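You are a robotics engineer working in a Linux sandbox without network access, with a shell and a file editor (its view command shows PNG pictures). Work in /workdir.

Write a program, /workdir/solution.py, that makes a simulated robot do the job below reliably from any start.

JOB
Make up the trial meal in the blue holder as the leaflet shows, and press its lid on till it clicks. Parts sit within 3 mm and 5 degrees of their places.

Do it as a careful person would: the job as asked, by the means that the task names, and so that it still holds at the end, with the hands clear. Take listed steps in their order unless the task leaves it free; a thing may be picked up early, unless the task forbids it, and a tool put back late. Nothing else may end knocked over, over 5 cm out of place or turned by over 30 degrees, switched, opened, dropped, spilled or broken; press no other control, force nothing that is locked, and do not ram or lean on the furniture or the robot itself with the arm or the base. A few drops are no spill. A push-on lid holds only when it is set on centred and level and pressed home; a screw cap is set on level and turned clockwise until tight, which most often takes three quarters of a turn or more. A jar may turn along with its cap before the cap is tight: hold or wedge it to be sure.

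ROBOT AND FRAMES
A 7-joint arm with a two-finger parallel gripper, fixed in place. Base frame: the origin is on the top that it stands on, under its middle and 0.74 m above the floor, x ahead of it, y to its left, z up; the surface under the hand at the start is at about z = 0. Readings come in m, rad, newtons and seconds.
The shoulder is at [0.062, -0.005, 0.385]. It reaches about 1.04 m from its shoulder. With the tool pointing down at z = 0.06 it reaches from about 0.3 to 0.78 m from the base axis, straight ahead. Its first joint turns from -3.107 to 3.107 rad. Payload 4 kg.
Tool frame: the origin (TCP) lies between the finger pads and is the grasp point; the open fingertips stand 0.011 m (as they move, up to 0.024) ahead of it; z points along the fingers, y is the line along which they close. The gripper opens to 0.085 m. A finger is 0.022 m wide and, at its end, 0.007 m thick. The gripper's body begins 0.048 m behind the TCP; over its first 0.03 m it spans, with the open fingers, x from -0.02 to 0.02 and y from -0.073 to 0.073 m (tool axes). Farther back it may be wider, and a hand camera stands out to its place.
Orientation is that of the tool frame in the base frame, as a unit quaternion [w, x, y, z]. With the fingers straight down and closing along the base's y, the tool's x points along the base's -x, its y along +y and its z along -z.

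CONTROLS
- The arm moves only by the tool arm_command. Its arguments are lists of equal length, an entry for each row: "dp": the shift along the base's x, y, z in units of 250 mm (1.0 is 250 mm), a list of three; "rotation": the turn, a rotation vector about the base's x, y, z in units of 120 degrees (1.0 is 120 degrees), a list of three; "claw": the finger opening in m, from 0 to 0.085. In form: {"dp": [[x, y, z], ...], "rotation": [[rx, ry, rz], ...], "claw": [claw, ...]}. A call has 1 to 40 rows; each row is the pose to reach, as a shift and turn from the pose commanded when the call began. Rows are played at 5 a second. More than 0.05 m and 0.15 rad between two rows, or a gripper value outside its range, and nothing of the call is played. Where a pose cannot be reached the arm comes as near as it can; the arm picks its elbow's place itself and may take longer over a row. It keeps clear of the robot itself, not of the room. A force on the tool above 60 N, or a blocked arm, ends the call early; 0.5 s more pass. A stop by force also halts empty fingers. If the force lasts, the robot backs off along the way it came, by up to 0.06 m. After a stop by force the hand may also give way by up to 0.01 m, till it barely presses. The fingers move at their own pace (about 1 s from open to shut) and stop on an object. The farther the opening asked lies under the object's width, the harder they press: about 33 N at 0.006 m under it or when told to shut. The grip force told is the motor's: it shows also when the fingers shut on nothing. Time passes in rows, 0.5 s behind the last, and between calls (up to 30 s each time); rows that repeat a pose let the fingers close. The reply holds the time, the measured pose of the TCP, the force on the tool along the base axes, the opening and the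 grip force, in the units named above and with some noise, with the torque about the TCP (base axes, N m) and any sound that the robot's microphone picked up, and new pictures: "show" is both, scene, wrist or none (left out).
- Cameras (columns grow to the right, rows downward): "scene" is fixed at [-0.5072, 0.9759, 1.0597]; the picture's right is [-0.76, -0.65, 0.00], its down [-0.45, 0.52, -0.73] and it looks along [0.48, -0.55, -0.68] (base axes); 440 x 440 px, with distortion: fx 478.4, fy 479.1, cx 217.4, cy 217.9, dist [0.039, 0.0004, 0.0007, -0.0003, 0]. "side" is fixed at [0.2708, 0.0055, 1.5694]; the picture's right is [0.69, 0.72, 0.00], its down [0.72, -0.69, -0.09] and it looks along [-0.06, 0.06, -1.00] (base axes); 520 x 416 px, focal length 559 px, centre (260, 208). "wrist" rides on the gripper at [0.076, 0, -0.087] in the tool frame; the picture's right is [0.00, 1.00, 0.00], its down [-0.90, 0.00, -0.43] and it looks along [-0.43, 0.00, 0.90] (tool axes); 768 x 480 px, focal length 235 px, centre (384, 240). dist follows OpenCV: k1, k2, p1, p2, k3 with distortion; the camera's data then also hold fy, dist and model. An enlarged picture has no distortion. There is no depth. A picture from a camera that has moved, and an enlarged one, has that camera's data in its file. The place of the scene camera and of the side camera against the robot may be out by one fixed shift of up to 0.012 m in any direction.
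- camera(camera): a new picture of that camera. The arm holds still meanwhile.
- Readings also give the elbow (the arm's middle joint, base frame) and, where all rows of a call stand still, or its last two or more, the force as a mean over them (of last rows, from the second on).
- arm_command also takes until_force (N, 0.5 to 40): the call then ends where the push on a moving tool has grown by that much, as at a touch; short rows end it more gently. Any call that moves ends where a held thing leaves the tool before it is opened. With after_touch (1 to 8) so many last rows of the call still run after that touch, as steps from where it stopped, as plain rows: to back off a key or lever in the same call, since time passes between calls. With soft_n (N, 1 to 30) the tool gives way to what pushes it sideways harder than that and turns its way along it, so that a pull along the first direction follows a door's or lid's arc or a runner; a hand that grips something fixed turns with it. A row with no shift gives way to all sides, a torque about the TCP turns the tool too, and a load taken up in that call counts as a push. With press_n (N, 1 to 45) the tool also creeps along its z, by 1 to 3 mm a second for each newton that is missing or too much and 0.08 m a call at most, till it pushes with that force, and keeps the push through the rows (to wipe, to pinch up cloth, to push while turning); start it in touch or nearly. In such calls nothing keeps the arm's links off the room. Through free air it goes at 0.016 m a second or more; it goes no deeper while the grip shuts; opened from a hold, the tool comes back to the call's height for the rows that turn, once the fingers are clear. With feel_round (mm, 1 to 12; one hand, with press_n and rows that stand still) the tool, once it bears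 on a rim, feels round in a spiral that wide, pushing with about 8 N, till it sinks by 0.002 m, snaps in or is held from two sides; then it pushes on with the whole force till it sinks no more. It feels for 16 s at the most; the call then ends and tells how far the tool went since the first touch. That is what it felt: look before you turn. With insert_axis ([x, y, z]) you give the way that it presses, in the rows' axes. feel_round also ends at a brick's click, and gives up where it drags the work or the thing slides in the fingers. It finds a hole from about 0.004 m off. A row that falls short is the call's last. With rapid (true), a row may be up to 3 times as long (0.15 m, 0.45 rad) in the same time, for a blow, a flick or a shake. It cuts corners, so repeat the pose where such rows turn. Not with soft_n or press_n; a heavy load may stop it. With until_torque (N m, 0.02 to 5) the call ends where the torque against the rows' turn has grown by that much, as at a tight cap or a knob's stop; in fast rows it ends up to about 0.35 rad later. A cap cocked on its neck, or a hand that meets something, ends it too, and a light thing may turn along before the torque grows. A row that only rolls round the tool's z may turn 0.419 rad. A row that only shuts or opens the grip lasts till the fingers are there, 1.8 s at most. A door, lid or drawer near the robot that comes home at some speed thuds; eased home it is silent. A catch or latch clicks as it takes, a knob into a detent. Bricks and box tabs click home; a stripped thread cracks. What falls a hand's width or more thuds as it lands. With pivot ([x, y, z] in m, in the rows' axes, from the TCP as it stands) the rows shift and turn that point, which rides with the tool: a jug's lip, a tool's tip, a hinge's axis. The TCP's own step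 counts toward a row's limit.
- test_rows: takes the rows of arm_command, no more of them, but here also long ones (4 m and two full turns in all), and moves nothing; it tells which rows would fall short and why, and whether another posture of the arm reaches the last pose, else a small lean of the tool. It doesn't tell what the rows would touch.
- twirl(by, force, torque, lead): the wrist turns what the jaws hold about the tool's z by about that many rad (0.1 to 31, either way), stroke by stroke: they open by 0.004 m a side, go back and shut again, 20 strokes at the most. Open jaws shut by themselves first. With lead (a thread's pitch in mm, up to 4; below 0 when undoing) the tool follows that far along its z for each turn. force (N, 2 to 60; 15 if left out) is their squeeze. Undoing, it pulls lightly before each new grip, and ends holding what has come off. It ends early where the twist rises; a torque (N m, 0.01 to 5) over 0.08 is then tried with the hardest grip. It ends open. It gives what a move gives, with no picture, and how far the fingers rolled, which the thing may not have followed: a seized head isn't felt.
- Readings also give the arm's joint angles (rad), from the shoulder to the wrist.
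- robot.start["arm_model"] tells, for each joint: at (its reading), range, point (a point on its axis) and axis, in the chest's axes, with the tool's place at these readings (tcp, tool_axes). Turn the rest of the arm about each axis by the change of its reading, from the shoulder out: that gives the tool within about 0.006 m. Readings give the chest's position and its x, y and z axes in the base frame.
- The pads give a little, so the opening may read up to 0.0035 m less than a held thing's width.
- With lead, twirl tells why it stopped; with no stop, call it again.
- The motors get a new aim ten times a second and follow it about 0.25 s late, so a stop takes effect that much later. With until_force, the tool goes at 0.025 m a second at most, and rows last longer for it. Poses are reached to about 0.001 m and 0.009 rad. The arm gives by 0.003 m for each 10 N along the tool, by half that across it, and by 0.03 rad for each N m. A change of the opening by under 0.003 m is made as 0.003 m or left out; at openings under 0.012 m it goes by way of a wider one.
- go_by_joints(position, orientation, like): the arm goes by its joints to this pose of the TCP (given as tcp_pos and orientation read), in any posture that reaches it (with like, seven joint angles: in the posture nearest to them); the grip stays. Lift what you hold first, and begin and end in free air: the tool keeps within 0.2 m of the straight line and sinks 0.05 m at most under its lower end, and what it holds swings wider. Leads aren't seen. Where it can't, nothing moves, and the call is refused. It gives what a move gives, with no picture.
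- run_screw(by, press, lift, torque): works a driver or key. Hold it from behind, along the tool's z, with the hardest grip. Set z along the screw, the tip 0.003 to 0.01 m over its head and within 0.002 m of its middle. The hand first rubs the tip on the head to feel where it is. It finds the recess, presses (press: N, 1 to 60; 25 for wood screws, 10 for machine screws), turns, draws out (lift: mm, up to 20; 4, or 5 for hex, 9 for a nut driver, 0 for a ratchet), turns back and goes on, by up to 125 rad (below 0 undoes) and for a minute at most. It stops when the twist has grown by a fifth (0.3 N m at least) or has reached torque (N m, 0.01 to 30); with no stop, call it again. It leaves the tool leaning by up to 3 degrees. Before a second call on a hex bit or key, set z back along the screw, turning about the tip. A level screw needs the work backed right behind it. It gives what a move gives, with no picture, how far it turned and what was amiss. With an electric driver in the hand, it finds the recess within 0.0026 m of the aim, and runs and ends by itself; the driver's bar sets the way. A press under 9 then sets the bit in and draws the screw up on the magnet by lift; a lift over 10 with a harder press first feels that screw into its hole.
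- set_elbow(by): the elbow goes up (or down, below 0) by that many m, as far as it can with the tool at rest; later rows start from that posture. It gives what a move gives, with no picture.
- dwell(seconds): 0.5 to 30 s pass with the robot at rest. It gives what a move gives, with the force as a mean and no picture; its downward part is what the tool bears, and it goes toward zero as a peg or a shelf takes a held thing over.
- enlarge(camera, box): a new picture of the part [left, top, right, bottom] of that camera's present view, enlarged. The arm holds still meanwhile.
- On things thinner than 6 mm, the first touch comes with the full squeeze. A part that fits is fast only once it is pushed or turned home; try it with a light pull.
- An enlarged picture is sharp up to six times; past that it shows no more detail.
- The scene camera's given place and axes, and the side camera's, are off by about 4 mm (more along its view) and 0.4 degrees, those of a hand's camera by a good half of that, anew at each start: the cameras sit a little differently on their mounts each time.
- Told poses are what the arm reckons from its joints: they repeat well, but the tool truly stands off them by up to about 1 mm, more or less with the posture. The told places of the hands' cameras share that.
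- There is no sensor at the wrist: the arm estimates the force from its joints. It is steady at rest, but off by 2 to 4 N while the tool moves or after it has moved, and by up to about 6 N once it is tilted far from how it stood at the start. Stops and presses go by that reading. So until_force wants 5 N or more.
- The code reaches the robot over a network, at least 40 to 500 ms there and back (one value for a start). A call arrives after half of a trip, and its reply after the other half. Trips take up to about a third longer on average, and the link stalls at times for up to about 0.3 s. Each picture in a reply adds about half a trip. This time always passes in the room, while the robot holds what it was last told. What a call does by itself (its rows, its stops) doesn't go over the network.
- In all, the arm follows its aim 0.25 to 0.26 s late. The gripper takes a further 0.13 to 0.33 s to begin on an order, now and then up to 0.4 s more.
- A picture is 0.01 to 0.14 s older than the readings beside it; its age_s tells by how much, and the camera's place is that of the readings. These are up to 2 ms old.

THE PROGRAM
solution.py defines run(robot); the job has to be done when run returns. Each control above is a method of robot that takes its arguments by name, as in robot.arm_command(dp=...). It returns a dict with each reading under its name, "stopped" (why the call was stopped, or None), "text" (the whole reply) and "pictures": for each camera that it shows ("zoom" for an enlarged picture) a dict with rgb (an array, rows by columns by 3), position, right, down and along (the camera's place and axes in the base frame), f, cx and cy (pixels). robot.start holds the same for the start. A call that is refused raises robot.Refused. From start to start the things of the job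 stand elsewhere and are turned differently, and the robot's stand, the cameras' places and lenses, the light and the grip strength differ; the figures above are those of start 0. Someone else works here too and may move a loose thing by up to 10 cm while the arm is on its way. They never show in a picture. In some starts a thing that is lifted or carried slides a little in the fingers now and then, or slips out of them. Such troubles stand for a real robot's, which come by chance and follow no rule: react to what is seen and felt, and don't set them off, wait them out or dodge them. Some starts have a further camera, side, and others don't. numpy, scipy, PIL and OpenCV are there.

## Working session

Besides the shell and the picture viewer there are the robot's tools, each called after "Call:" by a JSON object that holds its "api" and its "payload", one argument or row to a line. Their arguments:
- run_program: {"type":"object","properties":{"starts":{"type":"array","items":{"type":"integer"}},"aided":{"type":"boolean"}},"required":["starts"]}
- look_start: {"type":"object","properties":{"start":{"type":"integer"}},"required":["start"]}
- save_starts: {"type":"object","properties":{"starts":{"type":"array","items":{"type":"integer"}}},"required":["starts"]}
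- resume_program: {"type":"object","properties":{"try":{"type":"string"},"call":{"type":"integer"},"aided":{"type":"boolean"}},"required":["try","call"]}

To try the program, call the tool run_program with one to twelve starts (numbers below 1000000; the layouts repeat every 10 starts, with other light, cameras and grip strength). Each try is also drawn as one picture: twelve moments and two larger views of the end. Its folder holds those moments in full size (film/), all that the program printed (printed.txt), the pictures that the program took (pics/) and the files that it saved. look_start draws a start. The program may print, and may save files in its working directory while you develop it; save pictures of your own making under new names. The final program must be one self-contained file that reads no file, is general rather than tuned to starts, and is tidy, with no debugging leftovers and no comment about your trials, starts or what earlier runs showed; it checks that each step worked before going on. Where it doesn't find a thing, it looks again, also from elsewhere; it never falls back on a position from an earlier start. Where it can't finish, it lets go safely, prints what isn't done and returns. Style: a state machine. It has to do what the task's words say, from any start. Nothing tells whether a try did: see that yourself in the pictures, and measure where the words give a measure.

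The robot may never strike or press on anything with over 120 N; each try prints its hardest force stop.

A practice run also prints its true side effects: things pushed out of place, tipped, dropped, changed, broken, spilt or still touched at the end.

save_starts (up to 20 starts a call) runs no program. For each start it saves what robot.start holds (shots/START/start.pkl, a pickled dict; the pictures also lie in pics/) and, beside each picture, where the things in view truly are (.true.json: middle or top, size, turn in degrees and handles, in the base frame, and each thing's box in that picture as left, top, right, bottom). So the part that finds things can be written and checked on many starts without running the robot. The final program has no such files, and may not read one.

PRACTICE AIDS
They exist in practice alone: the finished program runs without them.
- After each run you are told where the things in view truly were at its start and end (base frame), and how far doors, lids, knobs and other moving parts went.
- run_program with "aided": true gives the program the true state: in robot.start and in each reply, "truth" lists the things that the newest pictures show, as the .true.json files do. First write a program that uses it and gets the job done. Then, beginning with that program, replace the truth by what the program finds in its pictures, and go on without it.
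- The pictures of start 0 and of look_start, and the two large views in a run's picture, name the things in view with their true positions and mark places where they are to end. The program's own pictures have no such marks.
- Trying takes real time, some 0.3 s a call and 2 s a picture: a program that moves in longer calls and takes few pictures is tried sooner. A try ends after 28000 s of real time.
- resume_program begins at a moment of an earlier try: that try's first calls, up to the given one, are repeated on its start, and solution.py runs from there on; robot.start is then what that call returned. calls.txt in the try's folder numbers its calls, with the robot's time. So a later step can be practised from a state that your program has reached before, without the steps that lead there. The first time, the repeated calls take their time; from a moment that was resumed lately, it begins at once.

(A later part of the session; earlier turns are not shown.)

Call:
{"api": "run_program", "payload": {
  "starts": [148,144,134,141,142,145],
  "aided": true
}}

```text
start 148: the program ran to its end; ended at 728 s after 325 calls; force stops 0; side effects: none; picture: runs/054_start148/film.png
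truly, at the start (base frame, m): four-part tray middle [0.28, 0.376, 0.019], turned -179.0 degrees; frozen meatball middle [0.505, 0.663, 0.015], turned -156.0 degrees; frozen meatball middle [0.503, 0.466, 0.015], turned -142.0 degrees; frozen meatball middle [0.411, 0.486, 0.025], turned -13.0 degrees; frozen meatball middle [0.251, 0.51, 0.025], turned 50.0 degrees; frozen meatball middle [0.076, 0.288, 0.015], turned -37.0 degrees; frozen meatball middle [0.193, 0.529, 0.015], turned -118.0 degrees; gravy pellet middle [0.343, -0.349, 0.01], turned 150.0 degrees; gravy pellet middle [0.248, -0.335, 0.01], turned -173.0 degrees; gravy pellet middle [0.249, -0.27, 0.02], turned -14.0 degrees; rice portion middle [0.458, -0.302, 0.012], turned -170.0 degrees; rice portion middle [0.114, -0.345, 0.012], turned -52.0 degrees; pea portion middle [0.276, -0.21, 0.021], turned 53.0 degrees; pea portion middle [0.509, -0.164, 0.011], turned 55.0 degrees; pea portion middle [0.381, 0.126, 0.011], turned -133.0 degrees; clear lid middle [0.291, -0.067, 0.013], turned -4.0 degrees
truly, at the end (base frame, m): four-part tray middle [0.262, 0.339, 0.033], turned -125.0 degrees; frozen meatball middle [0.505, 0.663, 0.015], turned -156.0 degrees; frozen meatball middle [0.503, 0.466, 0.015], turned -142.0 degrees; frozen meatball middle [0.411, 0.486, 0.025], turned -13.0 degrees; frozen meatball middle [0.251, 0.51, 0.025], turned 50.0 degrees; frozen meatball middle [0.076, 0.288, 0.015], turned -37.0 degrees; frozen meatball middle [0.193, 0.529, 0.015], turned -118.0 degrees; gravy pellet middle [0.343, -0.349, 0.01], turned 150.0 degrees; gravy pellet middle [0.248, -0.335, 0.01], turned -173.0 degrees; gravy pellet middle [0.249, -0.27, 0.02], turned -14.0 degrees;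 rice portion middle [0.458, -0.302, 0.012], turned -170.0 degrees; rice portion middle [0.114, -0.345, 0.012], turned -52.0 degrees; pea portion middle [0.276, -0.21, 0.021], turned 53.0 degrees; pea portion middle [0.509, -0.164, 0.011], turned 55.0 degrees; pea portion middle [0.381, 0.126, 0.011], turned -133.0 degrees; clear lid middle [0.291, -0.067, 0.013], turned -4.0 degrees
seat_tray: stopped in row 10: the held thing left the tool; the commanded pose is now the measured one
looking for the tray
looking for the tray
looking for the tray
looking for the tray
fetch_tray: the fingers met something on their way down
looking for the tray
Not done: the tray is not in the holder with the meal in it; the lid is not pressed home.

start 144: the program ran to its end; ended at 608 s after 299 calls; force stops 0; side effects: none; picture: runs/054_start144/film.png
truly, at the start (base frame, m): four-part tray middle [0.327, 0.353, 0.019], turned -177.0 degrees; frozen meatball middle [0.079, 0.238, 0.015], turned -180.0 degrees; frozen meatball middle [-0.002, 0.465, 0.015], turned 32.0 degrees; frozen meatball middle [0.342, 0.703, 0.015], turned 86.0 degrees; frozen meatball middle [0.455, 0.595, 0.015], turned 158.0 degrees; frozen meatball middle [0.13, 0.362, 0.015], turned 72.0 degrees; frozen meatball middle [0.055, 0.509, 0.015], turned 114.0 degrees; gravy pellet middle [0.21, -0.288, 0.02], turned 18.0 degrees; gravy pellet middle [0.236, -0.379, 0.01], turned -77.0 degrees; gravy pellet middle [0.257, -0.271, 0.02], turned 89.0 degrees; rice portion middle [0.516, -0.226, 0.012], turned -51.0 degrees; rice portion middle [0.195, -0.212, 0.022], turned -124.0 degrees; pea portion middle [0.326, -0.371, 0.011], turned 70.0 degrees; pea portion middle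 [0.342, -0.264, 0.021], turned -51.0 degrees; pea portion middle [0.387, 0.051, 0.011], turned 107.0 degrees; clear lid middle [0.293, -0.075, 0.013], turned -6.0 degrees
truly, at the end (base frame, m): four-part tray middle [0.252, 0.176, 0.041], turned -104.0 degrees; frozen meatball middle [0.079, 0.238, 0.015], turned -180.0 degrees; frozen meatball middle [-0.002, 0.465, 0.015], turned 32.0 degrees; frozen meatball middle [0.342, 0.703, 0.015], turned 86.0 degrees; frozen meatball middle [0.455, 0.595, 0.015], turned 158.0 degrees; frozen meatball middle [0.13, 0.362, 0.015], turned 72.0 degrees; frozen meatball middle [0.055, 0.509, 0.015], turned 114.0 degrees; gravy pellet middle [0.21, -0.288, 0.02], turned 18.0 degrees; gravy pellet middle [0.236, -0.379, 0.01], turned -77.0 degrees; gravy pellet middle [0.257, -0.271, 0.02], turned 89.0 degrees; rice portion middle [0.516, -0.226, 0.012], turned -51.0 degrees; rice portion middle [0.195, -0.212, 0.022], turned -124.0 degrees; pea portion middle [0.326, -0.371, 0.011], turned 70.0 degrees; pea portion middle [0.342, -0.264, 0.021], turned -51.0 degrees; pea portion middle [0.387, 0.051, 0.011], turned 107.0 degrees; clear lid middle [0.293, -0.075, 0.013], turned -6.0 degrees
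seat_tray: stopped in row 15: the held thing left the tool; the commanded pose is now the measured one
looking for the tray
looking for the tray
looking for the tray
looking for the tray
looking for the tray
Not done: the tray is not in the holder with the meal in it; the lid is not pressed home.

start 134: the program ran to its end; ended at 1056 s after 504 calls; force stops 0; side effects: none; picture: runs/054_start134/film.png
truly, at the start (base frame, m): four-part tray middle [0.327, 0.353, 0.019], turned -177.0 degrees; frozen meatball middle [0.079, 0.238, 0.015], turned -180.0 degrees; frozen meatball middle [-0.002, 0.465, 0.015], turned 32.0 degrees; frozen meatball middle [0.342, 0.703, 0.015], turned 86.0 degrees; frozen meatball middle [0.455, 0.595, 0.015], turned 158.0 degrees; frozen meatball middle [0.13, 0.362, 0.015], turned 72.0 degrees; frozen meatball middle [0.055, 0.509, 0.015], turned 114.0 degrees; gravy pellet middle [0.21, -0.288, 0.02], turned 18.0 degrees; gravy pellet middle [0.236, -0.379, 0.01], turned -77.0 degrees; gravy pellet middle [0.257, -0.271, 0.02], turned 89.0 degrees; rice portion middle [0.516, -0.226, 0.012], turned -51.0 degrees; rice portion middle [0.195, -0.212, 0.022], turned -124.0 degrees; pea portion middle [0.326, -0.371, 0.011], turned 70.0 degrees; pea portion middle [0.342, -0.264, 0.021], turned -51.0 degrees; pea portion middle [0.387, 0.051, 0.011], turned 107.0 degrees; clear lid middle [0.293, -0.075, 0.013], turned -6.0 degrees
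truly, at the end (base frame, m): four-part tray middle [0.24, 0.15, 0.027], turned -90.0 degrees; frozen meatball middle [0.278, 0.165, 0.027], turned 91.0 degrees; frozen meatball middle [0.244, 0.165, 0.027], turned -13.0 degrees; frozen meatball middle [0.244, 0.232, 0.027], turned 119.0 degrees; frozen meatball middle [0.278, 0.232, 0.027], turned 107.0 degrees; frozen meatball middle [0.278, 0.198, 0.027], turned 53.0 degrees; frozen meatball middle [0.244, 0.199, 0.027], turned 70.0 degrees; gravy pellet middle [0.204, 0.232, 0.021], turned 63.0 degrees; gravy pellet middle [0.204, 0.165, 0.021], turned -2.0 degrees; gravy pellet middle [0.204, 0.198, 0.021], turned 150.0 degrees; rice portion middle [0.268, 0.118, 0.024], turned -36.0 degrees; rice portion middle [0.214, 0.118, 0.024], turned -48.0 degrees; pea portion middle [0.24, 0.069, 0.023], turned -157.0 degrees; pea portion middle [0.276, 0.069, 0.023], turned 66.0 degrees; pea portion middle [0.204, 0.069, 0.023], turned 106.0 degrees; clear lid middle [0.24, 0.15, 0.052], turned 90.0 degrees
looking for the gravy pellet
fetch_food: the fingers did not shut on a pea portion
The meal is made up and closed.

start 141: the program ran to its end; ended at 948 s after 447 calls; force stops 0; side effects: none; picture: runs/054_start141/film.png
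truly, at the start (base frame, m): four-part tray middle [0.499, 0.113, 0.019], turned 131.0 degrees; frozen meatball middle [0.518, 0.391, 0.015], turned 164.0 degrees; frozen meatball middle [0.632, 0.415, 0.015], turned -58.0 degrees; frozen meatball middle [0.436, -0.095, 0.015], turned 149.0 degrees; frozen meatball middle [0.345, 0.327, 0.015], turned -50.0 degrees; frozen meatball middle [0.655, 0.18, 0.025], turned -169.0 degrees; frozen meatball middle [0.738, 0.276, 0.015], turned 110.0 degrees; gravy pellet middle [0.222, -0.364, 0.01], turned -102.0 degrees; gravy pellet middle [-0.03, -0.325, 0.02], turned 156.0 degrees; gravy pellet middle [0.078, -0.385, 0.02], turned -144.0 degrees; rice portion middle [0.089, -0.509, 0.012], turned -91.0 degrees; rice portion middle [0.014, -0.243, 0.022], turned -68.0 degrees; pea portion middle [0.162, -0.474, 0.011], turned -19.0 degrees; pea portion middle [-0.121, -0.205, 0.011], turned -177.0 degrees; pea portion middle [-0.096, -0.3, 0.011], turned -17.0 degrees; clear lid middle [0.162, -0.205, 0.013], turned -45.0 degrees
truly, at the end (base frame, m): four-part tray middle [0.312, -0.028, 0.027], turned -135.0 degrees; frozen meatball middle [0.374, -0.02, 0.027], turned 154.0 degrees; frozen meatball middle [0.396, 0.002, 0.027], turned -155.0 degrees; frozen meatball middle [0.349, 0.003, 0.027], turned 165.0 degrees; frozen meatball middle [0.326, -0.019, 0.027], turned -109.0 degrees; frozen meatball middle [0.349, -0.044, 0.027], turned 134.0 degrees; frozen meatball middle [0.372, 0.027, 0.027], turned 142.0 degrees; gravy pellet middle [0.321, 0.031, 0.021], turned -72.0 degrees; gravy pellet middle [0.344, 0.054, 0.021], turned -147.0 degrees; gravy pellet middle [0.297, 0.009, 0.021], turned -84.0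 degrees; rice portion middle [0.309, -0.069, 0.024], turned -60.0 degrees; rice portion middle [0.27, -0.032, 0.024], turned 5.0 degrees; pea portion middle [0.255, -0.085, 0.023], turned 80.0 degrees; pea portion middle [0.229, -0.059, 0.023], turned -11.0 degrees; pea portion middle [0.281, -0.111, 0.023], turned 149.0 degrees; clear lid middle [0.312, -0.028, 0.052], turned 45.0 degrees
The meal is made up and closed.

start 142: the program ran to its end; ended at 1438 s after 620 calls; force stops 0; side effects: none; picture: runs/054_start142/film.png
truly, at the start (base frame, m): four-part tray middle [0.286, 0.446, 0.019], turned 178.0 degrees; frozen meatball middle [0.232, 0.649, 0.025], turned 173.0 degrees; frozen meatball middle [0.016, 0.365, 0.015], turned 79.0 degrees; frozen meatball middle [0.292, 0.761, 0.015], turned 179.0 degrees; frozen meatball middle [0.385, 0.564, 0.025], turned -144.0 degrees; frozen meatball middle [0.069, 0.685, 0.015], turned -170.0 degrees; frozen meatball middle [0.098, 0.362, 0.015], turned -135.0 degrees; gravy pellet middle [0.391, -0.15, 0.02], turned 131.0 degrees; gravy pellet middle [0.242, -0.145, 0.02], turned 177.0 degrees; gravy pellet middle [0.49, -0.171, 0.01], turned 18.0 degrees; rice portion middle [0.39, -0.252, 0.022], turned -135.0 degrees; rice portion middle [0.182, -0.162, 0.022], turned -23.0 degrees; pea portion middle [0.206, -0.347, 0.011], turned 173.0 degrees; pea portion middle [0.066, -0.181, 0.011], turned 144.0 degrees; pea portion middle [0.25, -0.289, 0.011], turned 35.0 degrees; clear lid middle [0.292, -0.039, 0.013], turned -3.0 degrees
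truly, at the end (base frame, m): four-part tray middle [0.239, 0.2, 0.027], turned -90.0 degrees; frozen meatball middle [0.277, 0.216, 0.027], turned 101.0 degrees; frozen meatball middle [0.244, 0.248, 0.027], turned 36.0 degrees; frozen meatball middle [0.243, 0.283, 0.027], turned -165.0 degrees; frozen meatball middle [0.243, 0.215, 0.027], turned -156.0 degrees; frozen meatball middle [0.278, 0.283, 0.027], turned 108.0 degrees; frozen meatball middle [0.277, 0.251, 0.027], turned -127.0 degrees; gravy pellet middle [0.203, 0.282, 0.021], turned 152.0 degrees; gravy pellet middle [0.204, 0.216, 0.021], turned -153.0 degrees; gravy pellet middle [0.203, 0.249, 0.021], turned 46.0 degrees; rice portion middle [0.266, 0.169, 0.024], turned -106.0 degrees; rice portion middle [0.212, 0.169, 0.024], turned 36.0 degrees; pea portion middle [0.24, 0.12, 0.023], turned -55.0 degrees; pea portion middle [0.203, 0.118, 0.023], turned -58.0 degrees; pea portion middle [0.277, 0.119, 0.023], turned 167.0 degrees; clear lid middle [0.239, 0.2, 0.052], turned 90.0 degrees
place_food: stopped in row 7: the held thing left the tool; the commanded pose is now the measured one
looking for the rice portion
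The meal is made up and closed.

start 145: the program ran to its end; ended at 568 s after 272 calls; force stops 0; side effects: none; picture: runs/054_start145/film.png
truly, at the start (base frame, m): four-part tray middle [0.493, 0.236, 0.019], turned 137.0 degrees; frozen meatball middle [0.761, 0.24, 0.025], turned 92.0 degrees; frozen meatball middle [0.656, 0.497, 0.015], turned 178.0 degrees; frozen meatball middle [0.665, 0.032, 0.015], turned 150.0 degrees; frozen meatball middle [0.738, 0.437, 0.015], turned -96.0 degrees; frozen meatball middle [0.772, 0.148, 0.014], turned 38.0 degrees; frozen meatball middle [0.468, 0.501, 0.015], turned -179.0 degrees; gravy pellet middle [0.114, -0.439, 0.01], turned 74.0 degrees; gravy pellet middle [0.07, -0.247, 0.02], turned -65.0 degrees; gravy pellet middle [0.092, -0.304, 0.02], turned 136.0 degrees; rice portion middle [0.244, -0.448, 0.012], turned 53.0 degrees; rice portion middle [0.112, -0.203, 0.022], turned -42.0 degrees; pea portion middle [0.411, -0.149, 0.011], turned -42.0 degrees; pea portion middle [0.315, -0.399, 0.011], turned 86.0 degrees; clear lid middle [0.264, -0.168, 0.013], turned -46.0 degrees; leaflet middle [0.554, -0.258, 0.133], turned -146.0 degrees
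truly, at the end (base frame, m): four-part tray middle [0.478, 0.205, 0.03], turned 151.0 degrees; frozen meatball middle [0.761, 0.24, 0.025], turned 92.0 degrees; frozen meatball middle [0.656, 0.497, 0.015], turned 178.0 degrees; frozen meatball middle [0.665, 0.032, 0.015], turned 150.0 degrees; frozen meatball middle [0.738, 0.437, 0.015], turned -96.0 degrees; frozen meatball middle [0.772, 0.148, 0.014], turned 38.0 degrees; frozen meatball middle [0.468, 0.501, 0.015], turned -179.0 degrees; gravy pellet middle [0.114, -0.439, 0.01], turned 74.0 degrees; gravy pellet middle [0.07, -0.247, 0.02], turned -65.0 degrees; gravy pellet middle [0.092, -0.304, 0.02], turned 136.0 degrees; rice portion middle [0.244, -0.448, 0.012], turned 53.0 degrees; rice portion middle [0.112, -0.203, 0.022], turned -42.0 degrees; pea portion middle [0.411, -0.149, 0.011], turned -42.0 degrees; pea portion middle [0.315, -0.399, 0.011], turned 86.0 degrees; clear lid middle [0.264, -0.168, 0.013], turned -46.0 degrees; meat board middle [0.685, 0.278, 0.005], turned -136.0 degrees
seat_tray: stopped in row 6: the held thing left the tool; the commanded pose is now the measured one
looking for the tray
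looking for the tray
looking for the tray
looking for the tray
looking for the tray
Not done: the tray is not in the holder with the meal in it; the lid is not pressed home.
```

```bash
cd /workdir; for s in 148 144 145; do echo == $s; grep -n "STATE fetch_tray" -m1 -A17 runs/054_start$s/log.txt | cut -c1-220 | tail -14; done; echo; grep -n "STATE fetch_tray" -m1 -A17 runs/045_start148/log.txt | cut -c1-220 | tail -14; grep -l "seat_tray: stopped\|press_lid: stopped" runs/*/printed.txt
```

```text
== 148
61-  93.4   #40 arm 3  [0.2806, 0.3096, 0.1754] w 0.028 0.0 F [0.5, 0.4, -0.5] q [0.74, 0.51, -0.2, 2.12, 0.06, 0.44, 0.61]   
62-  99.0   #41 arm 24  [0.278, 0.3634, 0.1013] w 0.028 0.0 F [0.2, -0.2, -0.3] q [1.37, 0.79, 0.54, 1.98, -0.83, 0.57, -1.42]   
63- 100.8   #42 arm 5  [0.2764, 0.3703, 0.0905] w 0.028 0.1 F [-0.2, 0.2, -0.9] q [1.41, 0.83, 0.58, 2.0, -0.97, 0.56, -1.69]   
64- 101.8   #43 arm 1  [0.2765, 0.3704, 0.0907] w 0.028 0.1 F [-0.3, 0.1, -0.9] q [1.41, 0.83, 0.58, 2.0, -0.97, 0.56, -1.69]   
65- 103.4   #44 arm 4  [0.2767, 0.3715, 0.0905] w 0.028 0.2 F [-0.1, -0.6, -0.4] q [1.42, 0.83, 0.58, 2.0, -0.97, 0.56, -1.69]   
66- 103.4   #45 PIC p0045_fetch_tray
67- 107.1   #46 arm 12 {'until_force': 6.0} [0.2769, 0.3716, 0.0324] w 0.028 0.1 F [1.1, 0.3, -0.4] q [1.32, 0.95, 0.44, 1.99, -1.12, 0.43, -1.55]   
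68- 109.3   #47 arm 3  [0.2769, 0.3715, 0.0326] w 0.004 41.2 F [1.2, 0.5, -0.3] q [1.32, 0.95, 0.44, 1.99, -1.12, 0.43, -1.54]   
69- 111.3   #48 arm 6  [0.2763, 0.3713, 0.083] w 0.004 41.0 F [0.4, -0.2, -1.1] q [1.4, 0.84, 0.56, 2.0, -0.99, 0.54, -1.67]   
70- 111.3 STATE seat_tray 
71- 114.0   #49 arm 16  [0.2719, 0.2209, 0.0831] w 0.0 34.9 F [0.2, -0.1, -0.7] q [0.8, 0.71, 0.1, 2.32, -0.83, 0.19, -0.46] stopped in row 10: the held thing left the tool; the commanded pose is  
72- 114.0 TROUBLE seat_tray stopped in row 10: the held thing left the tool; the commanded pose is now the measured one
73- 114.0 STATE recover 
74- 115.9   #50 arm 3  [0.2719, 0.2208, 0.0831] w 0.01 0.0 F [0.0, -0.2, -1.1] q [0.8, 0.71, 0.1, 2.32, -0.83, 0.18, -0.46]   
== 144
61-  87.8   #42 arm 3  [0.3336, 0.2869, 0.1765] w 0.0283 0.0 F [-0.8, 0.3, 0.0] q [0.33, 0.6, -0.58, 2.05, 0.49, 0.55, 0.34]   
62-  93.0   #43 arm 23  [0.3267, 0.3365, 0.1012] w 0.0283 0.1 F [-1.4, -0.2, 0.2] q [0.79, 0.74, 0.01, 2.0, -0.48, 0.38, -1.46]   
63-  94.6   #44 arm 5  [0.3252, 0.3442, 0.0909] w 0.0283 0.0 F [-1.2, 0.3, -0.9] q [0.79, 0.75, -0.01, 2.06, -0.7, 0.23, -1.64]   
64-  95.4   #45 arm 1  [0.3251, 0.344, 0.0907] w 0.0283 0.0 F [-0.9, 0.3, -0.6] q [0.79, 0.75, -0.01, 2.07, -0.7, 0.23, -1.64]   
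65-  96.8   #46 arm 4  [0.3251, 0.344, 0.0908] w 0.0283 0.0 F [-1.1, 0.4, -0.6] q [0.79, 0.75, -0.01, 2.07, -0.7, 0.23, -1.64]   
66-  97.6   #47 arm 1  [0.3251, 0.3448, 0.0906] w 0.0283 0.1 F [-0.8, 0.0, 0.2] q [0.8, 0.76, -0.01, 2.06, -0.7, 0.23, -1.64]   
67-  99.0   #48 arm 4  [0.3253, 0.3441, 0.0906] w 0.0283 0.0 F [-0.4, 0.4, -0.4] q [0.79, 0.75, -0.01, 2.07, -0.7, 0.23, -1.64]   
68-  99.0   #49 PIC p0049_fetch_tray
69- 102.1   #50 arm 12 {'until_force': 6.0} [0.3255, 0.3444, 0.0322] w 0.0283 0.1 F [-0.7, 0.9, 0.1] q [0.69, 0.92, -0.16, 2.05, -0.72, 0.05, -1.57]   
70- 103.9   #51 arm 3  [0.3256, 0.3444, 0.0322] w 0.0039 22.2 F [-0.5, 1.3, -0.1] q [0.69, 0.92, -0.16, 2.05, -0.72, 0.05, -1.57]   
71- 105.7   #52 arm 6  [0.3252, 0.3446, 0.082] w 0.0039 22.1 F [-0.7, 0.1, -0.6] q [0.78, 0.78, -0.03, 2.06, -0.72, 0.2, -1.61]   
72- 105.7 STATE seat_tray 
73- 109.3   #53 arm 16  [0.2495, 0.1476, 0.0822] w 0.0 20.6 F [-0.3, 1.0, -0.2] q [0.38, 0.74, -0.2, 2.37, 0.12, 0.22, -0.66] stopped in row 15: the held thing left the tool; the commanded pose is  
74- 109.3 TROUBLE seat_tray stopped in row 15: the held thing left the tool; the commanded pose is now the measured one
== 145
62-  96.2   #43 arm 3  [0.4623, 0.1763, 0.176] w 0.0275 0.0 F [-0.4, -1.3, -0.3] q [-0.05, 0.67, -0.61, 1.92, 0.53, 0.62, 0.18]   
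63-  98.9   #44 go_ 0  [0.4625, 0.1767, 0.1755] w 0.0275 0.0 F [0.8, 0.1, -1.0] q [0.35, 0.58, -0.02, 1.93, -0.1, 0.55, 0.76]   
64- 100.8   #45 arm 6  [0.4895, 0.2356, 0.0909] w 0.0275 0.0 F [0.2, 0.0, 0.1] q [0.56, 0.85, 0.1, 1.71, -0.14, 0.59, 0.44]   
65- 100.8   #46 PIC p0046_fetch_tray
66- 104.2   #47 arm 12 {'until_force': 6.0} [0.4894, 0.2357, 0.0327] w 0.0275 0.1 F [0.0, 0.6, 0.5] q [0.55, 0.97, 0.08, 1.7, -0.15, 0.48, 0.45]   
67- 106.1   #48 arm 3  [0.4893, 0.2356, 0.0326] w 0.004 27.9 F [0.0, 0.5, 0.5] q [0.55, 0.97, 0.08, 1.7, -0.15, 0.48, 0.45]   
68- 108.0   #49 arm 6  [0.4897, 0.2358, 0.0836] w 0.004 27.8 F [1.0, 0.9, -1.7] q [0.56, 0.87, 0.09, 1.71, -0.13, 0.58, 0.44]   
69- 108.0 STATE seat_tray 
70- 109.8   #50 arm 16  [0.4599, 0.1491, 0.0835] w 0.0 26.2 F [1.3, 2.2, 0.3] q [0.31, 0.79, -0.05, 1.94, 0.09, 0.4, 0.97] stopped in row 6: the held thing left the tool; the commanded pose is   
71- 109.8 TROUBLE seat_tray stopped in row 6: the held thing left the tool; the commanded pose is now the measured one
72- 109.8 STATE recover 
73- 111.1   #51 arm 3  [0.4599, 0.1488, 0.0835] w 0.0101 0.1 F [0.8, 0.9, 0.3] q [0.3, 0.79, -0.06, 1.93, 0.09, 0.42, 0.98]   
74- 112.5   #52 arm 4  [0.4599, 0.1493, 0.1202] w 0.0101 0.0 F [1.1, 1.4, -1.0] q [0.3, 0.71, -0.08, 1.92, 0.09, 0.51, 0.98]   
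75- 112.5 STATE survey 

61-  92.2   #40 arm 3  [0.2807, 0.3094, 0.1751] w 0.0284 0.0 F [0.3, 0.1, 0.0] q [0.74, 0.5, -0.21, 2.13, 0.08, 0.43, 0.58]   
62-  97.8   #41 arm 24  [0.2781, 0.3633, 0.1009] w 0.0284 0.1 F [0.2, 0.6, 1.0] q [1.38, 0.8, 0.55, 1.98, -0.83, 0.59, -1.42]   
63-  99.5   #42 arm 5  [0.2766, 0.3711, 0.0905] w 0.0284 0.1 F [0.5, 0.1, 0.4] q [1.41, 0.83, 0.59, 1.99, -0.97, 0.58, -1.68]   
64-  99.5   #43 PIC p0043_fetch_tray
65- 103.2   #44 arm 12 {'until_force': 6.0} [0.2766, 0.371, 0.0324] w 0.0284 0.1 F [0.6, -0.1, 0.2] q [1.32, 0.95, 0.45, 1.98, -1.12, 0.44, -1.54]   
66- 105.4   #45 arm 3  [0.2766, 0.3709, 0.0324] w 0.004 40.7 F [0.5, -0.1, 0.1] q [1.32, 0.95, 0.45, 1.98, -1.12, 0.44, -1.54]   
67- 107.4   #46 arm 6  [0.2762, 0.3704, 0.0822] w 0.004 41.1 F [0.5, 0.5, -1.0] q [1.4, 0.85, 0.56, 2.0, -0.99, 0.55, -1.66]   
68- 107.4 STATE seat_tray 
69- 111.5   #47 arm 16  [0.245, 0.1468, 0.082] w 0.004 40.8 F [0.4, 0.4, -0.6] q [0.56, 0.71, -0.07, 2.5, -0.53, -0.01, -0.09]   
70- 113.0   #48 arm 4  [0.2448, 0.147, 0.0662] w 0.004 40.7 F [0.8, -0.7, -1.2] q [0.53, 0.78, -0.12, 2.5, -0.53, -0.09, -0.09]   
71- 115.3   #49 arm 7 {'until_force': 6.0} [0.2454, 0.1466, 0.0407] w 0.004 41.1 F [0.1, 0.1, 0.3] q [0.49, 0.88, -0.17, 2.49, -0.51, -0.19, -0.1] stopped in row 7: the force on the tool changed by as much as was aske  
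72- 115.3    lower_flat 0.3
73- 116.8   #50 arm 3  [0.2454, 0.1466, 0.0407] w 0.02 0.0 F [-0.5, 0.2, -0.1] q [0.49, 0.88, -0.17, 2.49, -0.51, -0.19, -0.1]   
74- 118.8   #51 arm 6  [0.2445, 0.1465, 0.0936] w 0.02 0.1 F [0.0, -0.2, -0.3] q [0.59, 0.66, -0.03, 2.5, -0.53, 0.04, -0.09]   
runs/032_start62/printed.txt
runs/038_start116/printed.txt
runs/054_start144/printed.txt
runs/054_start145/printed.txt
runs/054_start148/printed.txt
```

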